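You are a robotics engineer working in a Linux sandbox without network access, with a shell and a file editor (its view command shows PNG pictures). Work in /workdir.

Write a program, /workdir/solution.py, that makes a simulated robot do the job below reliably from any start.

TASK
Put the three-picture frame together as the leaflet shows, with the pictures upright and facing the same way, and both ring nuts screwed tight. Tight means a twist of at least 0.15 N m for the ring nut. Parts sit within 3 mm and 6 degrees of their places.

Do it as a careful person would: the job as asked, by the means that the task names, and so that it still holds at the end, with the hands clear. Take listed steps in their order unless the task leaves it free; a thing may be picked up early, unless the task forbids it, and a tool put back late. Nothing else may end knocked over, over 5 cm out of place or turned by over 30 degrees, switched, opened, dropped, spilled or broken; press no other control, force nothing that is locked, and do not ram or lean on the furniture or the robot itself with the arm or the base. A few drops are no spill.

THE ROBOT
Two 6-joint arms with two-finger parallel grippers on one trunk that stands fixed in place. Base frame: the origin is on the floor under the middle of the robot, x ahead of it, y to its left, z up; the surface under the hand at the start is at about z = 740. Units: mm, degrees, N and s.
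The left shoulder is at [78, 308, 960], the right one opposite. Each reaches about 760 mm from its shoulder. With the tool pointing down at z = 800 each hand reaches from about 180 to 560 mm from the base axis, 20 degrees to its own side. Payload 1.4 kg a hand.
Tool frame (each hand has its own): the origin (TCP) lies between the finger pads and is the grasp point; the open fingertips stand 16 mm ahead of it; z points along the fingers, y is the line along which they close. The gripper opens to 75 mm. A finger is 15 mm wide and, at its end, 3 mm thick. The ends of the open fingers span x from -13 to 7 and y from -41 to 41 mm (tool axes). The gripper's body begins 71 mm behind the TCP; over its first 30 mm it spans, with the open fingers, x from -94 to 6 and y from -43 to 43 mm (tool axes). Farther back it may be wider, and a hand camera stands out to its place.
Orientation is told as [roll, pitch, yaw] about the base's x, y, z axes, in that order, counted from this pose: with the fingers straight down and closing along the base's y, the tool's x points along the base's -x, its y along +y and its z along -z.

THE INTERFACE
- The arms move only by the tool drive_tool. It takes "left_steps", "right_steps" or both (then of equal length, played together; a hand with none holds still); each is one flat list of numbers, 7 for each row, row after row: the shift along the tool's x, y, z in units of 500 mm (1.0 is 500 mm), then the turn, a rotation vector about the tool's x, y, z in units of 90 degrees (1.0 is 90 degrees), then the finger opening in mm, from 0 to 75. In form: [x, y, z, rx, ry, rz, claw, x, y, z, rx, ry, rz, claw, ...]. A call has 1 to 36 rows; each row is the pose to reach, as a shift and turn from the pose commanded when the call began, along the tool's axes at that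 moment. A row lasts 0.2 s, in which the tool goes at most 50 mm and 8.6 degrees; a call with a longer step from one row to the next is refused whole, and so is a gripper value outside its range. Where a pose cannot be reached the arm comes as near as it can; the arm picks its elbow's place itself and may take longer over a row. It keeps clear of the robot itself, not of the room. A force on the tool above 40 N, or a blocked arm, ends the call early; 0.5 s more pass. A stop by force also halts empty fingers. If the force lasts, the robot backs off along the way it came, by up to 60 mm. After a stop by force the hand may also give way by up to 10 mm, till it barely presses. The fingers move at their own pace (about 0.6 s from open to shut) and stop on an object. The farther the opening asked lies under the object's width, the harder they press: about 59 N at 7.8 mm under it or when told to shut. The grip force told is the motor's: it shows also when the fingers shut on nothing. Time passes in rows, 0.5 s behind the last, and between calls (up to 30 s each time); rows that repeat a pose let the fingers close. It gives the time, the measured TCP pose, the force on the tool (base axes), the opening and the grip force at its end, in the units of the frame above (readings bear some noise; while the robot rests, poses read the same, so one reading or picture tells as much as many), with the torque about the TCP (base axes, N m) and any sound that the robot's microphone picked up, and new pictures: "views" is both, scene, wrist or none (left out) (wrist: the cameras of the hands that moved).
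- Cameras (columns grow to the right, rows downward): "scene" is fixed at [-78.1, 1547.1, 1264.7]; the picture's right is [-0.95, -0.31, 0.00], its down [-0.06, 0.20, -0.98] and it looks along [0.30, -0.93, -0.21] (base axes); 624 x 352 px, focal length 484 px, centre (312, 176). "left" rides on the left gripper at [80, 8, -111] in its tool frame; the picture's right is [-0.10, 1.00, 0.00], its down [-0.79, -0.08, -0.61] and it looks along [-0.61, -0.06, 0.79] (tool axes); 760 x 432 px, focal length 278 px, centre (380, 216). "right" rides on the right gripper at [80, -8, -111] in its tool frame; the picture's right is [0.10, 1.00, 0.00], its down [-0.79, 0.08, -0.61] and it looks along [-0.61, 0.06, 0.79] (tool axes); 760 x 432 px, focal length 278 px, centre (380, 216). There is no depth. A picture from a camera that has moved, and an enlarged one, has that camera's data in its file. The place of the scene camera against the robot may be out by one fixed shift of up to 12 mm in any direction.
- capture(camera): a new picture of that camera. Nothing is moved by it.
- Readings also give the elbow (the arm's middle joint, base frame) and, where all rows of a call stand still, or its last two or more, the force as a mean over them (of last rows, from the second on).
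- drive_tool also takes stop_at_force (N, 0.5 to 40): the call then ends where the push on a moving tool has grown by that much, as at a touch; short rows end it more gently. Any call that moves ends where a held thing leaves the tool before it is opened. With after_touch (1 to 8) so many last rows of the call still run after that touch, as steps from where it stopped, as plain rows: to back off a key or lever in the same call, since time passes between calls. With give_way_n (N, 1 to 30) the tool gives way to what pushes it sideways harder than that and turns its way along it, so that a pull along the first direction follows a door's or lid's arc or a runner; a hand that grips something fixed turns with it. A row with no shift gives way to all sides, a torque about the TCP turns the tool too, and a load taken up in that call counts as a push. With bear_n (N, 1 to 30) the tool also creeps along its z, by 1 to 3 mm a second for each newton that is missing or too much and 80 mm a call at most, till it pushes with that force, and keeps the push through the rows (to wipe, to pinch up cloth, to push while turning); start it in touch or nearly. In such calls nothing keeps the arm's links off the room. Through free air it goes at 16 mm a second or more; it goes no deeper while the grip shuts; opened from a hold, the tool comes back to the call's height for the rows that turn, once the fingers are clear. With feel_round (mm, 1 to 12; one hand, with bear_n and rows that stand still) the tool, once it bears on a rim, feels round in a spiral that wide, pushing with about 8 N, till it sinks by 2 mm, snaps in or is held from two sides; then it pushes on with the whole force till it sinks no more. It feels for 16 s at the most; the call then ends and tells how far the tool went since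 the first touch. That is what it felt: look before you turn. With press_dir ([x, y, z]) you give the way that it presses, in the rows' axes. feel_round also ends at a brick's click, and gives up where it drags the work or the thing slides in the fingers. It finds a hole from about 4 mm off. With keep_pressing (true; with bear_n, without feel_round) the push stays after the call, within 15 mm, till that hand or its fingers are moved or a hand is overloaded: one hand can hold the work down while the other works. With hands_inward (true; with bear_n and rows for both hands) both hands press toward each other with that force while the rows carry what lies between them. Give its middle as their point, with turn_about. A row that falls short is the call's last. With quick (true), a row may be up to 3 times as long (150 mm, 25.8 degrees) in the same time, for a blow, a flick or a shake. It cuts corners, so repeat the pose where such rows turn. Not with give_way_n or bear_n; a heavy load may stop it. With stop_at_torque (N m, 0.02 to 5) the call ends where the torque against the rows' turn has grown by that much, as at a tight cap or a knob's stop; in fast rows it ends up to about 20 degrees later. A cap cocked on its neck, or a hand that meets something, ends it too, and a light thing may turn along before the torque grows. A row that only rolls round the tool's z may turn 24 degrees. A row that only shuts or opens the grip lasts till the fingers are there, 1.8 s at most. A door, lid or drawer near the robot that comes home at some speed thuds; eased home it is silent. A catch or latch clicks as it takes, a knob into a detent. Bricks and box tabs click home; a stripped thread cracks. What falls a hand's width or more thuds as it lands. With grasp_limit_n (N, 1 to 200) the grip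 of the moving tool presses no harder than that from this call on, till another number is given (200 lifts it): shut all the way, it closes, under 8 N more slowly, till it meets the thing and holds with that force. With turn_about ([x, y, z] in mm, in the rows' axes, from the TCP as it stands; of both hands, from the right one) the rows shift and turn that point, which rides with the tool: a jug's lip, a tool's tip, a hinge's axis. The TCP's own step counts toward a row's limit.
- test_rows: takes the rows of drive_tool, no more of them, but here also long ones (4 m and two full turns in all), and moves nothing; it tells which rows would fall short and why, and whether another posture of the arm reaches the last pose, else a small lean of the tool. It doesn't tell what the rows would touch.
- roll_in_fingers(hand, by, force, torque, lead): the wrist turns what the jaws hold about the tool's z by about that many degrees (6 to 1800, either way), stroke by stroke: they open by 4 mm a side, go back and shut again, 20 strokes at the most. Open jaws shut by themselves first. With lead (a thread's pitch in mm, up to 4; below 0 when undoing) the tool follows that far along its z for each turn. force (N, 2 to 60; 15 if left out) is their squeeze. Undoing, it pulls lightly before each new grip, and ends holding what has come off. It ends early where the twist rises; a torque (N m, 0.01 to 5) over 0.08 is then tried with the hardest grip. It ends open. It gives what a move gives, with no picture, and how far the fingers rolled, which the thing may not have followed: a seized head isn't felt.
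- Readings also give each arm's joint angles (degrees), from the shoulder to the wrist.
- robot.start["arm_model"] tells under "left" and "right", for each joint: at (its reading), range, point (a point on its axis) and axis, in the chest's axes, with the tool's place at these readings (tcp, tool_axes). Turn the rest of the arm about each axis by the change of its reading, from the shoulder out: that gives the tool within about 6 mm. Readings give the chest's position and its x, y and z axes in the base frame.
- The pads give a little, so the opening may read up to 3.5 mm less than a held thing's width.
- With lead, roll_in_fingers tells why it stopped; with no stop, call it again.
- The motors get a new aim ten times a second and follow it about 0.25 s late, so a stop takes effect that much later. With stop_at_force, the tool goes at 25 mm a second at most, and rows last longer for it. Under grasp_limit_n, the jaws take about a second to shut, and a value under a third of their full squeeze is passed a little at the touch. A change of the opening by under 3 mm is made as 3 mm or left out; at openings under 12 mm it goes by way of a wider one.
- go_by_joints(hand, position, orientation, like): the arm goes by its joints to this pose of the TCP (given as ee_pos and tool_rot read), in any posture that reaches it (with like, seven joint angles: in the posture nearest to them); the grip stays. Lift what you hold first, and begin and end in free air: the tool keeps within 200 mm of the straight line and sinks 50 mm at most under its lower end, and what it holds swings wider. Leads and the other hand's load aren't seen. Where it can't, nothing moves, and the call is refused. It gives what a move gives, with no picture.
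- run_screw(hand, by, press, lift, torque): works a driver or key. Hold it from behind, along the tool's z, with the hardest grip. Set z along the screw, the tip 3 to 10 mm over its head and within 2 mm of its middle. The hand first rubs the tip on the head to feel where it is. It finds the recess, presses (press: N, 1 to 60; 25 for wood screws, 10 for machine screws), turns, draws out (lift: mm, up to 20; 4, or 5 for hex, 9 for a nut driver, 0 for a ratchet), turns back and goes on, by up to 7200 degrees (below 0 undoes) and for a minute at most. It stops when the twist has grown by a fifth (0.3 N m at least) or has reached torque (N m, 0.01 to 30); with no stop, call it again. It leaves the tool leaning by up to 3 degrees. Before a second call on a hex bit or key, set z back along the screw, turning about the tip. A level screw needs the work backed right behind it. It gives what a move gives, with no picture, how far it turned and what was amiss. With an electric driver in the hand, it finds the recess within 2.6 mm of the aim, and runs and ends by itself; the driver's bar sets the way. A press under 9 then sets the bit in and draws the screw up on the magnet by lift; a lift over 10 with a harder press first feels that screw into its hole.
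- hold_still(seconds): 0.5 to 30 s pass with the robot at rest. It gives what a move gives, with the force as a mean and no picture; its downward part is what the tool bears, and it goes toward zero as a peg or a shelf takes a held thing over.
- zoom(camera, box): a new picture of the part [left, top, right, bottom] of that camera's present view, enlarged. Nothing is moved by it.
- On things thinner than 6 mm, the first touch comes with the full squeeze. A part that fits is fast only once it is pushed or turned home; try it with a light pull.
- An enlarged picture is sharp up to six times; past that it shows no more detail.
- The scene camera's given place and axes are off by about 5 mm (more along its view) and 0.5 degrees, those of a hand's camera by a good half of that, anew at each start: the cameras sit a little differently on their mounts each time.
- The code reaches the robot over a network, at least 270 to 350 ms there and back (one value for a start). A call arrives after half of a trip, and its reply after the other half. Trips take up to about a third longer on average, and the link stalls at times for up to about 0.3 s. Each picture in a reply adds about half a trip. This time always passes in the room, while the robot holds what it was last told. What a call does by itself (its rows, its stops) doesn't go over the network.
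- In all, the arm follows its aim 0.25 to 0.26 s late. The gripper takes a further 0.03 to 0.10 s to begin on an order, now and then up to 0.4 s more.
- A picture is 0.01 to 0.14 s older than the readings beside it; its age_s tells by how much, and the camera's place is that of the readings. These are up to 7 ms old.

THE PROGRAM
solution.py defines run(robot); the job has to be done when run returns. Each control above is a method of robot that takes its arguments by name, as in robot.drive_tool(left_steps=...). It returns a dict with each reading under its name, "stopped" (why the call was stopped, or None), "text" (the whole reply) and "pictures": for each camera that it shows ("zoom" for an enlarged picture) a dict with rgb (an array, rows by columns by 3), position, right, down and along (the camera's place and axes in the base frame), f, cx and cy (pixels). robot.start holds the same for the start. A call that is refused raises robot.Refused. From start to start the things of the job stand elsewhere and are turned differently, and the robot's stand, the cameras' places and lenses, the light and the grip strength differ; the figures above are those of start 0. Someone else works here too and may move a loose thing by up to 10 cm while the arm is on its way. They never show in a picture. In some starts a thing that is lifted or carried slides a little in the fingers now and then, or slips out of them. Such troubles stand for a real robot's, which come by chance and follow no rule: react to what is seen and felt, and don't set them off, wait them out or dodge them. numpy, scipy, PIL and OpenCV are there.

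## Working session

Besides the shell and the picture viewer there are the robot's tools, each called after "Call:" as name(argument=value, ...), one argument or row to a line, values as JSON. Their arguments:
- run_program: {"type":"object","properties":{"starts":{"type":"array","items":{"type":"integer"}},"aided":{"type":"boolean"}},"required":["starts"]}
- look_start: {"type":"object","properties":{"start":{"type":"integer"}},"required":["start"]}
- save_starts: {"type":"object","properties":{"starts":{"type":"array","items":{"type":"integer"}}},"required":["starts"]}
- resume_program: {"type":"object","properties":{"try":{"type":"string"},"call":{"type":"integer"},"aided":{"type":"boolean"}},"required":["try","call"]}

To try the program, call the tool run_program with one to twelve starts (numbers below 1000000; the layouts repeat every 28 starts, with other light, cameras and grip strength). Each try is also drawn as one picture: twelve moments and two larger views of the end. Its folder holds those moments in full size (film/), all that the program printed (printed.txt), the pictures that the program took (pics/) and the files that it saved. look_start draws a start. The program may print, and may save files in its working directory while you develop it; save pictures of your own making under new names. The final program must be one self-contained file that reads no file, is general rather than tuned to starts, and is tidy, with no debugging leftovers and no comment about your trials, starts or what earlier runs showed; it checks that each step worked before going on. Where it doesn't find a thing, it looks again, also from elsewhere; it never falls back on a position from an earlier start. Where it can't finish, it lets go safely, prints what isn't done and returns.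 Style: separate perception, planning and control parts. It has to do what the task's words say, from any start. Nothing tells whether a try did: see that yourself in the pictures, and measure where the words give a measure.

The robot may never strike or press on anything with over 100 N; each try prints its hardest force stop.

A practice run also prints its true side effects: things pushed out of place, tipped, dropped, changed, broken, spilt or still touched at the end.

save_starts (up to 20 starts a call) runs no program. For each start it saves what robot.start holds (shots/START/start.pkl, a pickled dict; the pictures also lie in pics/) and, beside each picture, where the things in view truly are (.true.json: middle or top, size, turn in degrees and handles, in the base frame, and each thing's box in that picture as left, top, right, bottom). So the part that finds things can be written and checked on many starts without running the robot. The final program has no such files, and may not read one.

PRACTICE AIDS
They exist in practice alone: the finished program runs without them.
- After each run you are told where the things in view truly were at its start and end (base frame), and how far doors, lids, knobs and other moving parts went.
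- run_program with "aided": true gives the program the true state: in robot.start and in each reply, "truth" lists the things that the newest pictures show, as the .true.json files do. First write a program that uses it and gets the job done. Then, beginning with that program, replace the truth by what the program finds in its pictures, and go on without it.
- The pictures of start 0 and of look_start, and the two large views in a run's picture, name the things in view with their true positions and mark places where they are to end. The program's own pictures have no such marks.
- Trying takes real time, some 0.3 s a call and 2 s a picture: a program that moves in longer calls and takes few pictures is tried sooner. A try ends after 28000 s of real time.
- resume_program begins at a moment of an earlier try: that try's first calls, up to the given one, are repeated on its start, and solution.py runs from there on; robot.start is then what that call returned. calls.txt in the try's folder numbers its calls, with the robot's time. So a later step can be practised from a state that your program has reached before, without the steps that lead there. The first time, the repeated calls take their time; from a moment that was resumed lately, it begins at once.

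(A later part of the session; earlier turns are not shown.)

```bash
cd /workdir; ls runs/034_start19 runs/034_start19/film; grep -n '^  v' runs/034_start19/notes.txt | awk -F: '$1>0' | sed -n '100,175p' | cut -c1-150; sed -n '145,200p' runs/034_start19/calls.txt
```

```text
runs/034_start19:
c121.pkl
c150.pkl
c67.pkl
c95.pkl
calls.txt
film
film.png
log.pkl
notes.txt
pics
printed.txt
prof.out
solution.py
views.pkl

runs/034_start19/film:
00_0s.png
01_43s.png
02_72s.png
03_116s.png
04_170s.png
05_237s.png
06_295s.png
07_410s.png
08_572s.png
09_753s.png
10_844s.png
11_944s.png
175:  v111 l post z2.3 sup 0.94 26  [0.49 0.04 -0.70 -0.00 0.07 0.72] sd [0.70 0.20 0.50 0.20 0.60 0.40] 0.0s
176:  v112 r foot rail z3.4 sup 0.82 45  [0.56 0.06 0.29 -0.14 -0.25 0.07] sd [0.50 1.20 0.50 0.20 0.30 0.20] 0.4s
177:  v113 r post z3.4 sup 0.94 11  [-0.85 -0.56 0.31 0.04 0.73 0.53] sd [0.80 1.20 0.80 0.40 0.60 0.50] 0.3s
179:  v114 l foot rail z3.1 sup 0.91 60  [-0.82 -0.62 1.62 0.09 0.81 0.00] sd [0.70 0.60 0.70 0.20 0.30 0.20] 0.3s
180:  v115 l post z3.1 sup 0.98 46  [0.59 0.13 -0.98 -0.09 -0.37 0.88] sd [1.10 1.10 1.20 1.00 1.10 1.10] 0.5s
184:  v116 l post z3.3 sup 0.95 44  [-0.11 1.42 -1.12 0.58 -0.38 0.32] sd [1.20 1.50 1.10 0.50 0.40 0.50] 0.3s
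185:  v117 l post z3.2 sup 0.96 48  [0.09 1.49 -0.47 0.63 -0.12 0.34] sd [0.60 1.00 0.90 0.50 0.20 0.50] 0.0s
188:  v118 l post z2.8 sup 0.94 58  [1.18 1.03 -0.51 -0.48 -0.85 -0.04] sd [0.60 2.20 1.10 1.60 0.40 0.50] 0.3s
190:  v119 l foot rail z1.0 sup 0.99 18  [-0.41 0.12 1.12 -0.00 0.09 0.18] sd [1.20 1.10 1.20 0.30 0.30 0.20] 0.2s
192:  v120 l foot rail z2.3 sup 0.91 23  [0.38 -1.24 0.82 -0.11 0.01 0.00] sd [0.70 0.70 1.10 0.30 0.30 0.20] 0.2s
193:  v121 l post z2.3 sup 0.90 47  [-0.20 0.20 -0.82 -0.22 0.06 0.37] sd [0.20 0.70 0.70 0.60 0.20 0.50] 0.0s
202:  v122 l foot rail z2.3 sup 0.77 18  [-2.75 1.26 -0.42 0.14 0.15 -0.05] sd [0.60 0.60 1.10 0.30 0.20 0.20] 0.2s
203:  v123 l post z2.3 sup 0.94 46  [-0.22 0.18 -0.24 0.09 0.11 0.33] sd [0.20 0.80 0.70 0.60 0.20 0.50] 0.0s
209:  v124 l foot rail z2.2 sup 0.57 20  [-0.88 0.93 -0.83 0.10 0.06 0.07] sd [1.30 1.30 1.50 0.40 0.40 0.30] 0.3s
210:  v125 l post z2.2 sup 0.93 36  [-0.81 0.28 -1.04 -0.48 0.75 0.06] sd [0.20 0.80 0.70 0.60 0.20 0.50] 0.1s
213:  v126 l foot rail z2.3 sup 0.68 22  [-2.33 1.66 -1.74 0.22 0.09 0.01] sd [0.90 0.90 1.20 0.30 0.30 0.30] 0.3s
214:  v127 l post z2.3 sup 0.93 47  [-0.49 0.51 -0.87 -0.11 0.53 -0.13] sd [0.20 1.00 0.80 0.70 0.20 0.50] 0.0s
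219:  v128 l foot rail z2.3 sup 0.78 18  [-0.84 1.61 -2.77 0.16 -0.10 -0.04] sd [0.60 0.60 1.20 0.30 0.30 0.30] 0.0s
220:  v129 l post z2.3 sup 0.95 47  [-0.34 -0.05 0.01 0.18 0.31 0.41] sd [0.20 0.80 0.80 0.60 0.20 0.50] 0.1s
227:  v130 l foot rail z2.2 sup 0.73 15  [-0.43 0.02 -0.06 0.02 0.04 0.09] sd [1.40 1.30 1.50 0.40 0.40 0.30] 0.3s
228:  v131 l post z2.2 sup 0.94 36  [-0.10 -0.45 -0.81 -0.99 0.22 -0.01] sd [0.20 0.80 0.80 0.60 0.20 0.50] 0.0s
231:  v132 l foot rail z2.3 sup 0.83 17  [-1.49 2.20 -2.39 0.17 -0.01 -0.03] sd [0.90 1.20 1.20 0.30 0.40 0.30] 0.3s
232:  v133 l post z2.3 sup 0.94 47  [-0.08 0.14 -0.67 -0.27 0.16 0.11] sd [0.20 1.00 0.80 0.70 0.20 0.50] 0.0s
237:  v134 l foot rail z2.3 sup 0.78 17  [-1.26 2.02 -3.17 0.15 -0.05 0.06] sd [0.60 0.60 1.20 0.30 0.30 0.30] 0.0s
238:  v135 l post z2.3 sup 0.94 47  [-0.04 0.17 -0.24 0.04 0.09 0.18] sd [0.20 0.80 0.80 0.60 0.20 0.50] 0.1s
245:  v136 l foot rail z2.2 sup 0.73 15  [-0.65 0.07 -0.66 0.04 0.05 0.01] sd [1.40 1.30 1.50 0.40 0.40 0.30] 0.3s
246:  v137 l post z2.2 sup 0.95 42  [-0.04 -0.52 -0.79 -0.91 0.14 -0.01] sd [0.20 0.80 0.80 0.60 0.20 0.50] 0.1s
249:  v138 l foot rail z2.3 sup 0.73 21  [0.83 2.00 -2.44 0.15 -0.19 -0.06] sd [0.90 1.20 1.20 0.30 0.40 0.30] 0.3s
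250:  v139 l post z2.3 sup 0.93 47  [0.07 0.30 -0.80 -0.25 0.02 -0.09] sd [0.20 1.00 0.80 0.70 0.20 0.50] 0.1s
255:  v140 l foot rail z2.3 sup 0.84 17  [-1.61 1.90 -4.06 0.13 -0.21 0.08] sd [0.60 0.60 1.20 0.30 0.30 0.30] 0.0s
256:  v141 l post z2.3 sup 0.92 47  [0.09 0.32 -0.63 -0.16 -0.00 -0.13] sd [0.20 0.80 0.80 0.60 0.20 0.50] 0.1s
259:  v142 l foot rail z2.3 sup 0.52 21 LOST [-0.91 -0.36 0.93 -0.05 0.02 0.10] sd [0.50 0.50 1.10 0.30 0.30 0.30] 0.3s
260:  v143 l post z2.3 sup 0.92 46  [0.06 0.27 -0.75 -0.27 0.02 -0.05] sd [0.20 0.80 0.80 0.60 0.20 0.50] 0.1s
267:  v144 l foot rail z2.3 sup 0.69 15  [-0.92 0.18 -2.17 0.04 0.08 0.03] sd [1.30 1.30 1.50 0.40 0.40 0.30] 0.3s
268:  v145 l post z2.3 sup 0.93 47  [0.10 0.36 -0.54 -0.05 0.00 -0.15] sd [0.20 0.80 0.80 0.60 0.20 0.50] 0.1s
271:  v146 l foot rail z2.3 sup 0.76 18  [-1.67 2.90 -4.57 0.21 -0.09 -0.00] sd [0.90 1.20 1.20 0.30 0.40 0.30] 0.3s
272:  v147 l post z2.3 sup 0.95 47  [-0.01 -0.02 -0.32 -0.23 0.04 -0.05] sd [0.20 0.80 0.80 0.60 0.20 0.50] 0.1s
280:  v148 l foot rail z2.2 sup 0.66 15  [-0.36 0.07 -0.84 0.03 0.04 -0.01] sd [1.40 1.30 1.50 0.40 0.40 0.30] 0.3s
281:  v149 l post z2.2 sup 0.95 36  [-0.05 -0.58 -0.59 -0.78 0.09 -0.02] sd [0.20 0.80 0.80 0.60 0.20 0.50] 0.1s
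284:  v150 l post z2.8 sup 0.94 57  [0.03 0.21 -0.09 0.09 0.04 -0.26] sd [0.20 1.00 0.80 0.70 0.20 0.50] 0.1s
285:  v151 l foot rail z1.0 sup 0.87 15  [-2.14 1.87 -2.59 0.28 0.14 0.06] sd [1.10 1.20 1.20 0.30 0.30 0.30] 0.2s
287:  v152 l foot rail z2.3 sup 0.73 20  [-0.80 1.98 -4.25 0.17 -0.11 -0.09] sd [0.70 0.80 1.20 0.30 0.30 0.30] 0.3s
288:  v153 l post z2.3 sup 0.93 47  [0.06 0.05 -0.55 -0.26 0.01 -0.22] sd [0.20 0.80 0.70 0.60 0.20 0.50] 0.0s
291:  v154 l foot rail z2.3 sup 0.79 17  [-0.43 2.49 -4.95 0.18 -0.25 -0.08] sd [0.60 0.60 1.10 0.30 0.30 0.20] 0.0s
292:  v155 l post z2.3 sup 0.92 47  [0.04 0.20 -0.38 -0.07 -0.03 -0.04] sd [0.20 0.80 0.70 0.60 0.20 0.50] 0.0s
300:  v156 l foot rail z2.2 sup 0.71 14  [-0.22 0.04 -0.49 0.02 0.03 -0.01] sd [1.40 1.30 1.50 0.40 0.40 0.30] 0.3s
301:  v157 l post z2.2 sup 0.95 36  [-0.08 -0.66 -0.47 -0.78 0.10 0.02] sd [0.20 0.80 0.70 0.60 0.20 0.50] 0.0s
304:  v158 l foot rail z2.3 sup 0.75 20  [-1.14 2.58 -3.79 0.21 -0.06 -0.04] sd [0.90 1.10 1.20 0.30 0.40 0.30] 0.3s
305:  v159 l post z2.3 sup 0.93 47  [0.06 0.16 -0.39 -0.09 -0.00 -0.21] sd [0.20 1.00 0.80 0.70 0.20 0.50] 0.1s
308:  v160 l foot rail z2.3 sup 0.80 17  [-0.95 2.56 -4.21 0.17 -0.17 -0.02] sd [0.60 0.60 1.20 0.30 0.30 0.30] 0.0s
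309:  v161 l post z2.3 sup 0.94 47  [-0.07 -0.07 0.18 0.19 0.02 0.27] sd [0.20 0.80 0.80 0.60 0.20 0.50] 0.1s
316:  v162 l foot rail z2.2 sup 0.73 15  [-0.24 0.06 -0.65 0.03 0.03 0.03] sd [1.40 1.30 1.50 0.40 0.40 0.30] 0.3s
317:  v163 l post z2.2 sup 0.95 36  [-0.07 -0.71 -0.35 -0.82 0.08 0.05] sd [0.20 0.80 0.80 0.60 0.20 0.50] 0.0s
320:  v164 l foot rail z2.3 sup 0.78 18  [-0.60 2.19 -3.80 0.14 -0.14 -0.03] sd [0.90 1.10 1.20 0.30 0.40 0.30] 0.3s
321:  v165 l post z2.3 sup 0.93 47  [0.03 0.08 -0.21 -0.05 -0.02 -0.06] sd [0.20 1.00 0.80 0.70 0.20 0.50] 0.1s
326:  v166 l foot rail z2.3 sup 0.74 19  [-1.47 2.05 -4.15 0.15 -0.16 0.12] sd [0.60 0.60 1.20 0.30 0.30 0.30] 0.0s
327:  v167 l post z2.3 sup 0.95 47  [0.05 0.18 -0.40 -0.13 -0.03 -0.12] sd [0.20 0.80 0.80 0.60 0.20 0.50] 0.0s
330:  v168 l foot rail z2.3 sup 0.76 18  [0.44 1.76 -3.56 0.10 -0.18 0.02] sd [0.50 0.50 1.10 0.30 0.30 0.30] 0.0s
331:  v169 l post z2.3 sup 0.93 47  [0.03 0.15 -0.36 -0.11 -0.01 -0.03] sd [0.20 0.80 0.80 0.60 0.20 0.50] 0.0s
339:  v170 l foot rail z2.2 sup 0.71 14  [-0.30 0.06 -0.65 0.02 0.04 0.03] sd [1.30 1.30 1.50 0.40 0.40 0.30] 0.3s
340:  v171 l post z2.2 sup 0.95 36  [-0.08 -0.72 -0.37 -0.75 0.11 0.02] sd [0.20 0.80 0.80 0.60 0.20 0.50] 0.0s
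343:  v172 l foot rail z2.3 sup 0.79 19  [-1.60 2.35 -4.06 0.18 -0.02 -0.02] sd [0.90 1.10 1.20 0.30 0.40 0.30] 0.3s
344:  v173 l post z2.3 sup 0.93 47  [0.05 0.16 -0.29 -0.03 -0.03 -0.18] sd [0.20 1.00 0.80 0.70 0.20 0.60] 0.0s
351:  v174 l foot rail z2.3 sup 0.78 18  [-0.62 2.08 -4.39 0.12 -0.17 -0.02] sd [0.60 0.60 1.10 0.30 0.30 0.30] 0.0s
352:  v175 l post z2.3 sup 0.94 47  [-0.04 0.20 -0.38 -0.10 0.04 -0.05] sd [0.20 0.80 0.80 0.60 0.20 0.60] 0.0s
358:  v176 l foot rail z2.2 sup 0.72 16  [0.14 1.20 -0.46 0.08 -0.04 0.04] sd [1.30 1.30 1.50 0.40 0.40 0.30] 0.3s
359:  v177 l post z2.2 sup 0.95 36  [-0.04 -0.75 -0.34 -0.74 0.08 0.02] sd [0.20 0.80 0.80 0.60 0.20 0.60] 0.0s
362:  v178 l foot rail z2.3 sup 0.82 17  [-1.08 1.97 -4.24 0.13 -0.11 -0.01] sd [0.90 0.90 1.20 0.30 0.40 0.30] 0.3s
363:  v179 l post z2.3 sup 0.95 47  [0.04 0.06 -0.14 0.01 -0.03 -0.14] sd [0.20 1.00 0.80 0.70 0.20 0.60] 0.0s
368:  v180 l foot rail z2.3 sup 0.77 18  [-0.90 1.93 -4.03 0.11 -0.24 0.10] sd [0.60 0.60 1.10 0.30 0.30 0.30] 0.0s
369:  v181 l post z2.3 sup 0.93 47  [0.07 0.11 -0.19 -0.02 -0.03 -0.15] sd [0.20 0.80 0.80 0.60 0.20 0.60] 0.0s
375:  v182 l foot rail z2.2 sup 0.71 14  [-0.13 0.07 -0.86 0.02 0.02 -0.04] sd [1.30 1.30 1.50 0.40 0.40 0.30] 0.2s
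376:  v183 l post z2.2 sup 0.95 36  [-0.08 -0.73 -0.24 -0.69 0.07 0.01] sd [0.20 0.80 0.80 0.60 0.20 0.60] 0.0s
379:  v184 l post z2.8 sup 0.94 47  [0.03 -0.08 0.47 0.29 0.04 -0.18] sd [0.20 1.00 0.80 0.70 0.20 0.60] 0.1s
145 294.1 s drive_tool
146 294.4 s zoom
147 295.4 s zoom
148 297.9 s drive_tool
149 299.8 s drive_tool
150 300.2 s zoom
151 306.7 s drive_tool
152 307.8 s drive_tool
153 312.6 s drive_tool
154 312.9 s zoom
155 315.1 s drive_tool
156 315.5 s zoom
157 317.4 s drive_tool
158 319.1 s drive_tool
159 320.8 s drive_tool
160 321.2 s zoom
161 325.9 s drive_tool
162 327.2 s capture
163 329.4 s drive_tool
164 329.7 s zoom
165 332.9 s drive_tool
166 335.8 s drive_tool
167 338.5 s drive_tool
168 341.3 s drive_tool
169 341.6 s zoom
170 343.4 s drive_tool
171 344.7 s drive_tool
172 346.2 s drive_tool
173 347.9 s drive_tool
174 348.2 s zoom
175 350.2 s drive_tool
176 352.1 s drive_tool
177 352.5 s zoom
178 355.7 s drive_tool
179 358.4 s drive_tool
180 358.8 s zoom
181 360.4 s drive_tool
182 361.7 s drive_tool
183 363.2 s drive_tool
184 364.8 s drive_tool
185 366.5 s drive_tool
186 366.8 s zoom
187 368.8 s drive_tool
188 370.7 s drive_tool
189 371.1 s zoom
190 374.3 s drive_tool
191 377.0 s drive_tool
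192 377.3 s zoom
193 378.9 s drive_tool
194 380.2 s drive_tool
195 381.6 s drive_tool
196 383.1 s drive_tool
197 384.8 s drive_tool
198 385.3 s zoom
199 387.3 s drive_tool
200 389.2 s drive_tool
```

```bash
cd /workdir; cat src/off.py; python3 src/off.py runs/034_start19 119 120 122 124 128 130; grep -n 'POST' runs/034_start19/notes.txt
```

```text
import sys,pickle,glob
exec(''.join(open(f).read() for f in sorted(glob.glob('/workdir/src/p[0-9]*.py'))))
np.set_printoptions(precision=2,suppress=True,linewidth=200)
def load(d):
    V=pickle.load(open(d+'/views.pkl','rb'))
    for i,v in enumerate(V): v['i']=i; v['run']=d
    return V
def shot_of(v): return Shot(dict(rgb=cv2.imdecode(v['jpg'],1)[...,::-1],f=v['f'],cx=v['cx'],cy=v['cy']))
def shape_of(v):
    if v['name']=='fingers': return finger_shape(v['opening'])
    return next(k for k in globals().values() if isinstance(k,Kind) and k.name==v['name']).shape
def draw(shot,shape,seen,bl,img=None,col=(0,255,0)):
    if img is None: img=np.ascontiguousarray(shot.rgb).copy()
    for e in shot.project(apply(seen,visible_pieces(shape,seen,shot,bl,8)[0])):
        cv2.line(img,tuple(np.rint(e[0]*16).astype(int)),tuple(np.rint(e.mean(0)*16).astype(int)),col,1,cv2.LINE_AA,4)
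    return img
def tile(ims,cols,name='view/a.png',scale=1):
    h=max(i.shape[0] for i in ims); w=max(i.shape[1] for i in ims)
    m=np.zeros((h*((len(ims)+cols-1)//cols),w*cols,3),np.uint8)
    for k,i in enumerate(ims): m[k//cols*h:k//cols*h+i.shape[0],k%cols*w:k%cols*w+i.shape[1]]=i
    cv2.imwrite(name,cv2.resize(m,None,fx=scale,fy=scale,interpolation=cv2.INTER_AREA)[...,::-1])
def picture(V,i,expected=False,plain=False):
    v=V[i]; sh=shot_of(v); img=np.ascontiguousarray(sh.rgb).copy()
    for u in V:
        if u['call']==v['call'] and not plain:
            if expected: draw(sh,shape_of(u),u['expected'],u['blockers'],img,(255,0,255))
            draw(sh,shape_of(u),u['seen'],u['blockers'],img,(0,255,0) if u['found'] else (255,0,0))
    img=np.ascontiguousarray(img[::-1,::-1]); cv2.putText(img,'v%d'%i,(4,18),0,.6,(255,0,255),2); return img
def bundle(make,G,free,views,rounds=3,give=1.0,tight=0.3):
    G=dict(G); nf=len(free)
    for it in range(rounds):
        H=np.zeros((nf,nf)); b=np.zeros(nf); tot=[]; sup=[]
        for v in views:
            sh=make(G,v); shs=[make({**G,k:G[k]+1e-3},v) for k in free]
            shot=v.setdefault('shot',None) or shot_of(v); v['shot']=shot; S=v.get('spread',np.eye(6)*25)
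            f=refine(sh,v['seen'],shot,v['blockers'],S,v.get('prior',v['seen']),(give,0.5)); v['seen']=seen=f.seen; sup.append(f.support); v['support']=f.support
            pc,ti=visible_pieces(sh,seen,shot,v['blockers'])
            if len(pc)<8: continue
            ends=shot.project(apply(seen,pc)); n=outward(ends); per=shot.f/apply(seen,pc.mean(1))[:,2]
            wh,st=edge_candidates(shot,ends,ti,int(np.clip(2*np.median(per),3,30))); noise=np.hypot(.35,.08*per)
            w=st*np.exp(-.5*(wh/((5 if it<rounds-2 else 3)*noise[:,None]))**2); k=w.argmax(1); i=np.arange(len(k)); r=wh[i,k]; w=w[i,k]/noise**2
            J=np.zeros((len(r),nf+6)); J[:,-6:]=pixel_jacobian(shot,seen,pc.mean(1),n)
            for j,s2 in enumerate(shs):
                p2,_=visible_pieces(s2,seen,shot,v['blockers'])
                if len(p2)==len(pc): J[:,j]=np.clip(((shot.project(apply(seen,p2)).mean(1)-ends.mean(1))*n).sum(1)/1e-3,-30,30)
            tot.append(np.sqrt((w*r*r/per**2).sum()/w.sum()))
            A=J.T@(w[:,None]*J); c=J.T@(w*r); Si=np.linalg.inv(S); K=np.linalg.inv(A[-6:,-6:]+Si); c6=c[-6:]+Si@offset(seen,v.get('prior',seen))
            H+=A[:-6,:-6]-A[:-6,-6:]@K@A[-6:,:-6]; b+=c[:-6]-A[:-6,-6:]@K@c6
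        H+=np.eye(nf)*tight; x=np.linalg.solve(H,b); sd=np.sqrt(np.diag(np.linalg.inv(H)))
        for j,k in enumerate(free): G[k]+=x[j]
        if it in(0,rounds-1): print('rms mm %.3f sup %.3f'%(np.mean(tot),np.mean(sup)),' '.join('%s=%.2f(%.2f)'%(k,G[k],sd[j]) for j,k in enumerate(free)))
    return G
if __name__=='__main__' and sys.argv[0].endswith('off.py'):
    a=sys.argv[1:]; flags=[x for x in a if x[0]=='-']; a=[x for x in a if x[0]!='-']; V=load(a[0]); ids=[int(x) for x in a[1:]]
    tile([picture(V,i,'-e' in flags,'-p' in flags) for i in ids],1 if len(ids)==1 else 2 if len(ids)<=4 else 3,scale=1 if len(ids)==1 else 0.9 if len(ids)<=4 else 0.62)
117:POST -40.55 [0.27 -0.66 -0.34 -0.07 0.17 0.22] ([415.0, 30.0, 810.0], -90.0, 0)
145:POST -121.60 [-0.02 -0.86 -1.57 -0.24 -0.01 0.07] ([415.0, -52.0, 810.0], 90.0, 0)
181:POST 40.55 [0.07 0.54 -0.85 0.09 0.09 0.62] ([415.0, 111.0, 810.0], -89.0, 0)
```

View /workdir/view/a.png

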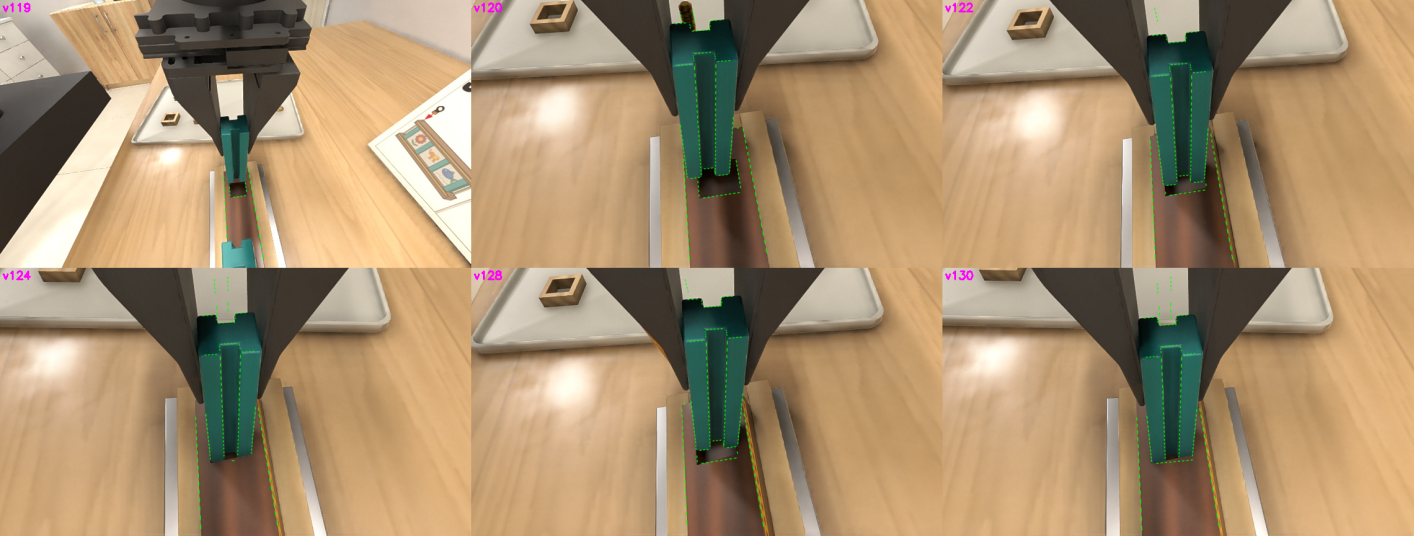

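View /workdir/runs/034_start19/film/07_410s.png

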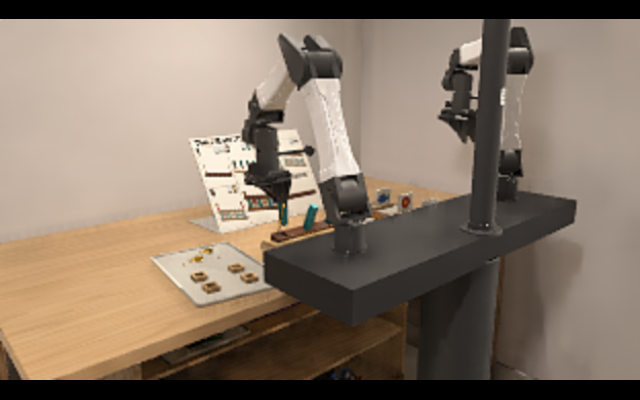

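```bash
cd /workdir; cat dev/reach2.py dev/lay.py dev/ck.py; python3 - <<'E'
import pstats
p=pstats.Stats('runs/034_start4/prof.out'); p.sort_stats('cumulative').print_stats(45)
E
```

```text
import sys; sys.argv=['x']
exec(open('solution.py').read())
for x in (415,465,515):
  for y in (-130,-80,-30,20,70):
    out=[]
    for side in ('right','left'):
      for along in (0,-35):
        best=None
        for lean in (0,10,20,30,35,40):
          for yaw in (90,270):
            g=grip_at((0,0,8), turn(2,yaw)@shift(x=along), lean, 11.5-lean/12)
            q=joints_for(side, shift(x,y,777+np.array([70,104,121]))@g); s=strain(q)
            c=s.max()
            if best is None or c<best[0]: best=(c,lean,q[1])
        out.append('%s%d: %.2f L%d q3 %.0f q4 %.0f q6 %.0f|'%(side[0],along,best[0],best[1],best[2][2],best[2][3],best[2][5]))
    print(x,y,*out)
import json,glob,numpy as np
def layout(s):
    T={}
    for f in glob.glob(f'/workdir/shots/{s}/pics/*.true.json'):
        d=json.load(open(f)); d=d if isinstance(d,list) else d.get('things',d)
        for t in d: T[t['name'],tuple(t['centre'])]=t
    R={}
    for (n,c),t in T.items(): R.setdefault(n,[]).append(t)
    return R
if __name__=='__main__':
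    for s in range(20):
        R=layout(s); f=lambda n:' '.join('%d,%d,%d/%d/%d'%(*t['centre'],t['yaw'],t.get('tilt',0)) for t in R.get(n,[]))
        print(s,'foot',f('foot rail'),'| tray',f('frame post tray'),'| nuts',f('ring nut'),'| head',f('head rail'))
import sys; _a=sys.argv; sys.argv=['x']
exec(open('/workdir/solution.py').read())
sys.argv=_a
def load(p):
    ROBOT[0]=None
    return _U(open(p,'rb')).load()[0]
Sun Dec 27 21:56:50 2026    runs/034_start4/prof.out

         20862080 function calls (20392997 primitive calls) in 87.170 seconds

   Ordered by: cumulative time
   List reduced from 691 to 45 due to restriction <45>

   ncalls  tottime  percall  cumtime  percall filename:lineno(function)
        1    0.000    0.000   87.170   87.170 solution.py:2259(run)
        1    0.000    0.000   87.146   87.146 solution.py:2131(run)
        5    0.000    0.000   86.961   17.392 solution.py:1764(attempt)
        4    0.002    0.000   46.702   11.675 solution.py:1883(set_post)
      192    0.006    0.000   43.663    0.227 solution.py:1361(trial)
      192    0.011    0.000   41.265    0.215 solution.py:474(fit_shape)
        1    0.002    0.002   40.259   40.259 solution.py:1829(take_stock)
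        1    0.001    0.001   36.414   36.414 solution.py:1609(survey)
        6    0.001    0.000   36.204    6.034 solution.py:1645(scan)
      143    2.034    0.014   34.910    0.244 solution.py:446(search)
       18    0.005    0.000   31.047    1.725 solution.py:1689(seek)
      127    0.010    0.000   29.625    0.233 solution.py:2145(fit_logged)
        4    0.001    0.000   27.883    6.971 solution.py:1507(fetch)
      127    0.002    0.000   27.446    0.216 solution.py:1372(fit)
       60    0.002    0.000   20.248    0.337 solution.py:1424(look)
       18    0.004    0.000   18.698    1.039 solution.py:1138(next_move)
       40    0.002    0.000   18.691    0.467 solution.py:1145(efforts)
      428    0.108    0.000   18.689    0.044 solution.py:1124(effort)
       15    0.003    0.000   18.411    1.227 solution.py:1716(discover)
     1457    1.482    0.001   18.017    0.012 solution.py:263(edge_maps)
  1299523   17.547    0.000   17.547    0.000 {method 'reduce' of 'numpy.ufunc' objects}
     7429    3.647    0.000   16.949    0.002 solution.py:1040(clearance)
     8419   14.045    0.002   14.045    0.002 {GaussianBlur}
       26    0.003    0.000   12.630    0.486 solution.py:1700(guess)
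       26    1.365    0.052   12.439    0.478 solution.py:738(guess)
       24    0.001    0.000   10.464    0.436 solution.py:1475(check_hold)
       24    0.001    0.000   10.456    0.436 solution.py:1430(look_from)
        8    0.002    0.000    8.860    1.108 solution.py:1442(take)
     1957    2.464    0.001    8.113    0.004 solution.py:347(hidden)
     1922    0.246    0.000    6.385    0.003 solution.py:360(visible_pieces)
     5645    0.082    0.000    6.373    0.001 solution.py:797(links)
      334    0.360    0.001    5.665    0.017 solution.py:419(refine)
     6309    0.596    0.000    5.381    0.001 solution.py:179(weight_torques)
     4557    0.026    0.000    5.359    0.001 solution.py:801(tool_at)
    11860    0.038    0.000    5.321    0.000 {method 'mean' of 'numpy.ndarray' objects}
   168487    1.830    0.000    5.202    0.000 solution.py:1010(box_distance)
      536    0.032    0.000    4.432    0.008 solution.py:940(expect)
        4    0.001    0.000    4.327    1.082 solution.py:1860(watch)
   226573    1.083    0.000    4.130    0.000 solution.py:44(inv)
   375545    1.543    0.000    3.997    0.000 solution.py:24(pose)
     4540    3.983    0.001    3.983    0.001 solution.py:249(project)
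```

```bash
cd /workdir; sed -n '/def outline/,/^def outward/p' src/p20_fit.py; cat src/p40_spot.py; python3 - <<'E'
import cv2,numpy as np,time
print(cv2.__version__, cv2.getNumThreads())
m=(np.random.rand(432,760)*255).astype(np.uint8)
for b in (3,5,9,15,25):
    r=[]
    for f in (lambda:cv2.GaussianBlur(m,(0,0),b/2), lambda:cv2.blur(cv2.blur(m,(int(1.22*b)|1,)*2),(int(1.22*b)|1,)*2), lambda:cv2.dilate(m,np.ones((b|1,b|1),np.uint8))):
        t=time.process_time(); [f() for _ in range(20)]; r.append((time.process_time()-t)/20*1e3)
    print(b,np.round(r,2))
E
```

```text
    def outline(self, eye):
        """The edges seen from this point: their ends, ordered so that the outside lies to the left, and their tints."""
        ends, faces, tints, creases, flat = self._edge_table
        facing = np.einsum("nfi,ni->nf", faces, unit(eye - ends.mean(1)))
        both = ~flat & (facing.min(1) > 0.02)
        tints = np.where(both, creases, tints)
        keep = np.where(flat, facing[:, 0] > 0.1, facing.max(1) > 0.02) & (tints != NONE)
        ends, out, tints = ends[keep], np.where((flat | both)[:, None], faces[:, 1], faces.sum(1))[keep], tints[keep]
        if self.cylinders:
            axes, radii, kinds = (np.array(column) for column in zip(*self.cylinders))
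            along, toward = unit(axes[:, 1] - axes[:, 0]), eye - axes[:, 0]
            toward = toward - along * (along * toward).sum(1, keepdims=True)
            near = np.minimum(radii / np.linalg.norm(toward, axis=1), 0.99)[:, None]
            for sign in (-1, 1):
                aside = radii[:, None] * (near * unit(toward) + sign * np.sqrt(1 - near ** 2) * np.cross(along, unit(toward)))
                ends, out, tints = np.r_[ends, axes + aside[:, None]], np.r_[out, aside], np.r_[tints, kinds]
        ordered = (np.cross(ends[:, 1] - ends[:, 0], ends[:, 0] - eye) * out).sum(1) > 0
        return np.where(ordered[:, None, None], ends, ends[:, ::-1]), tints


def hidden(points, blockers):
    """Which points, given in the camera, lie behind one of the blockers: (pose in the camera, boxes, growth)."""
    result = np.zeros(len(points), bool)
    for seen, boxes, grow in blockers:
        back = inv(seen)
        eye, ray = back[:3, 3], points @ back[:3, :3].T
        ray = np.where(np.abs(ray) < 1e-6, 1e-6, ray)[:, None]
        a, b = (boxes[:, 0] - grow - eye) / ray, (boxes[:, 1] + grow - eye) / ray
        enter, leave = np.minimum(a, b).max(2), np.maximum(a, b).min(2)
        result |= ((enter < leave) & (enter < 1) & (enter > 0)).any(1)
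    return result


def visible_pieces(shape, seen, shot, blockers, length=None):
    """Cuts the outline of a shape, at the pose `seen` in the camera, into pieces of about `length` pixels."""
    length = length or 14 * (shot.f / 278) ** 0.5
    ends, tints = shape.outline(inv(seen)[:3, 3])
    rays = unit(apply(seen, ends))
    span = shot.f * np.linalg.norm(np.cross(rays[:, 0], rays[:, 1]), axis=1)
    counts = np.where(span > 3, np.minimum(span // length + 1, 200), 0).astype(int)
    edge = np.repeat(np.arange(len(ends)), counts)
    index = np.arange(len(edge)) - np.repeat(np.cumsum(counts) - counts, counts)
    trim = np.minimum(0.2, (1.5 + shot.f / 600) / span[edge])[:, None]
    along = trim + (1 - 2 * trim) * (index[:, None] + (0, 1)) / counts[edge, None]
    pieces = ends[edge, :1] + along[..., None] * (ends[edge, 1:] - ends[edge, :1])
    points = apply(seen, pieces.reshape(-1, 3))
    good = (points[:, 2] > 20) & shot.inside(shot.project(points), 3)
    good[good] = ~hidden(points[good], [(seen, shape.boxes, -0.4)] + blockers)
    good = good.reshape(-1, 2).all(1)
    return pieces[good], tints[edge[good]]


def outward(ends):
# ======================================================================================================================
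# Perception: spotting things anywhere on the table by their colours
# ======================================================================================================================

@dataclass
class Clue:
    """How a kind of thing is spotted. Points and poses are given from the ground under the thing's middle."""
    colour: str             # shows at the points `inner`
    inner: np.ndarray
    against: str            # does not show at the points `outer`
    outer: np.ndarray
    rests: list             # the poses that the thing may have
    least: float            # the score that a place needs
    support: float = 0.65   # the share of the outline that then has to be found there
    pieces: int = 15        # and the number of its pieces that have to show
    view: float = 0.85      # the share of the points that has to be in view
    step: float = 3         # places are tried on a grid of this size, at these yaws, from `nearest` mm ahead on
    yaws: range = range(1)
    nearest: float = 220
    level: float = TABLE + 4
    give: float = 2.5       # how far the level, the tilt and the yaw may be off
    sway: float = 0.4
    spin: float = 3.0


def rail_points(height):
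    along = np.linspace(-144, 144, 19)
    return ("walnut", lattice((-10, 10), along, height),
            "walnut", np.r_[lattice((-34, 34), along[::3], height), lattice((-8, 0, 8), (-170, -160, 160, 170), height)])


def tray_rim(out):
    return np.r_[lattice((-165 - out, 165 + out), np.linspace(-90, 90, 6), 8), lattice(np.linspace(-140, 140, 8), (-105 - out, 105 + out), 8)]


CLUES = {
    FOOT: Clue(*rail_points(RAIL_TOP - TABLE), [shift(z=RAIL_TOP - TABLE)], 0.7, view=0.7, step=7, yaws=range(-24, 25, 3),
               level=TABLE, give=0.3, sway=0.1),
    HEAD: Clue(*rail_points(14), [shift(y=y) for y in range(-60, 61, 20)], 0.7, support=0.8, step=7, yaws=range(0, 180, 4)),
    TRAY: Clue("pale", tray_rim(-12), "pale", tray_rim(15), [np.eye(4)], 0.65, view=0.7, step=10, yaws=range(-90, 90, 5),
               level=TABLE, give=0.5, sway=0.2),
    LEAFLET: Clue("pale", np.r_[lattice(-90, np.linspace(-195, 195, 9), 10), lattice(-71, np.linspace(-195, 195, 9), 50)],
                  "pale", np.r_[lattice(-110, np.linspace(-195, 195, 9), 0), lattice(-90, (-250, -230, 230, 250), (10, 30))],
                  [np.eye(4)], 0.6, pieces=13, view=0.6, step=10, yaws=range(-24, 25, 4), nearest=600, level=TABLE, give=1.0, sway=1.0),
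    POST: Clue("teal", lattice((-5, 5), (-5, 5), np.linspace(20, 82, 5)), "teal", lattice(0, 0, (-12, -6, 108, 116)),
               [turn(2, yaw) for yaw in range(0, 180, 45)], 0.75, spin=15),
    CARD: Clue("art", lattice(0, np.linspace(-16, 16, 5), np.linspace(26, 46, 4)),
               "tinged", np.r_[lattice(0, (-32, 32), (22, 50, 66)), lattice(0, (-15, 0, 15), 66)],
               [turn(2, yaw) for yaw in (-25, 0, 25)], 0.2, view=0.99, spin=10),
    NUT: Clue("brass", lattice((-8, -3, 3, 8), (-8, -3, 3, 8), 9), "brass", ring_of(circle(30, 10), 9),
              [turn(2, yaw) @ shift(x=-14) @ LYING for yaw in range(0, 360, 40)] + [turn(2, yaw) for yaw in range(0, 180, 45)],
              0.25, pieces=32, view=0.75, sway=7, spin=15),
}
ART_HUES = {"flower": 10.0, "elephant": 55.0, "fish": -130.0}


def chroma(rgb):
    """How red (against green) and how yellow (against blue) colours are, whatever their brightness."""
    return -np.diff(np.log(rgb + 8), axis=-1)


class Overview:
    """A whole picture, with its colours told against the table's own."""
    RANGE = 580

    def __init__(self, shot, camera):
        self.shot, tones = shot, np.dstack([chroma(shot.smooth), np.log(shot.smooth.mean(2) + 8)])
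        pixels = shot.project(apply(inv(camera), lattice(np.arange(280, 640, 10), np.arange(-520, 521, 10), TABLE)))
        samples = shot.lookup(tones, pixels[shot.inside(pixels)])
        wood = np.median(samples[np.argsort(samples[:, :2].sum(1))][int(0.6 * len(samples)):int(0.85 * len(samples))], 0)
        red, yellow, light = np.moveaxis(tones - wood, -1, 0)
        around = cv2.medianBlur(np.clip(128 + 100 * yellow, 0, 255).astype(np.uint8), 41) / 100 - 1.28
        self.colours = {"walnut": np.maximum((red - 0.04) / 0.1, np.minimum((-light - 0.12) / 0.15, (red + 0.14) / 0.06)),
                        "pale": (-red - 0.04) / 0.06, "teal": (-red - 0.3) / 0.15,
                        "art": np.maximum(red - 0.12, -yellow - 0.42) / 0.15, "tinged": np.minimum((red + 0.08) / 0.15, 0.6),
                        "brass": (yellow - around - 0.04) / 0.35}

    def open_view(self, blockers):
        """Which pixels show none of the blockers."""
        columns, rows = (np.arange(1.5, size, 4) for size in self.shot.size)
        shut = hidden(2000 * self.shot.rays(lattice(rows, columns)[:, ::-1]), blockers).reshape(len(rows), -1)
        return cv2.resize(np.uint8(~shut), self.shot.rgb.shape[1::-1], interpolation=cv2.INTER_NEAREST)

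    def guess(self, clue, camera, blockers, taken):
        """The likeliest place on the ground for a thing, away from the places `taken`; None if there is none."""
        shot, spots = self.shot, lattice(np.arange(clue.nearest, 900, clue.step), np.arange(-650, 650, clue.step), clue.level)
        spots = spots[np.linalg.norm(spots - camera[:3, 3], axis=1) < self.RANGE + np.ptp(clue.inner[:, 1]) / 2]
        for place in taken:
            spots = spots[np.linalg.norm((spots - place[:3, 3])[:, :2], axis=1) > 12 + 0.5 * np.ptp(clue.inner[:, :2], axis=0).max()]
        free = self.open_view(blockers)
        colours = [np.float32(np.clip(self.colours[name], 0, 1) * free) for name in (clue.colour, clue.against)]
        best, least = None, clue.least
        for yaw in clue.yaws:
            sums = []
            for points, colour in zip((clue.inner, clue.outer), colours):
                pixels = shot.project(apply(inv(camera), spots)[:, None] + apply(turn(2, yaw), points) @ camera[:3, :3])
                inside = shot.inside(pixels)
                sums.append([(shot.lookup(image, pixels) * inside).mean(1) for image in (colour, free)])
            (inner, seen), (outer, seen_around) = sums
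            scores = (inner / np.maximum(seen, 0.1) - outer / np.maximum(seen_around, 0.3)) * np.sqrt(seen) * (seen + seen_around > 2 * clue.view)
            if len(scores) and scores.max() > least:
                best, least = pose(spots[scores.argmax()]) @ turn(2, yaw), scores.max()
        SCORE[0] = least
        return best


def art_hue(shot, seen):
    """The hue, in degrees, of what is painted on a picture that stands at the pose `seen` in the camera."""
    tones = chroma(shot.lookup(shot.smooth, shot.project(apply(seen, lattice(-2.5, np.arange(-31, 32), np.arange(20, 67))))))
    tones -= np.median(tones[np.argsort(np.linalg.norm(tones, axis=1))[:len(tones) // 3]], 0)
    painted = tones[np.argsort(-np.linalg.norm(tones, axis=1))[:len(tones) // 5]]
    return np.degrees(np.arctan2(*np.median(painted, 0)[::-1]))


4.12.0 2
3 [0.92 0.26 0.18]
5 [1.66 0.52 0.14]
9 [2.79 0.52 0.17]
15 [6.   0.55 0.2 ]
25 [11.99  0.58  0.28]
```

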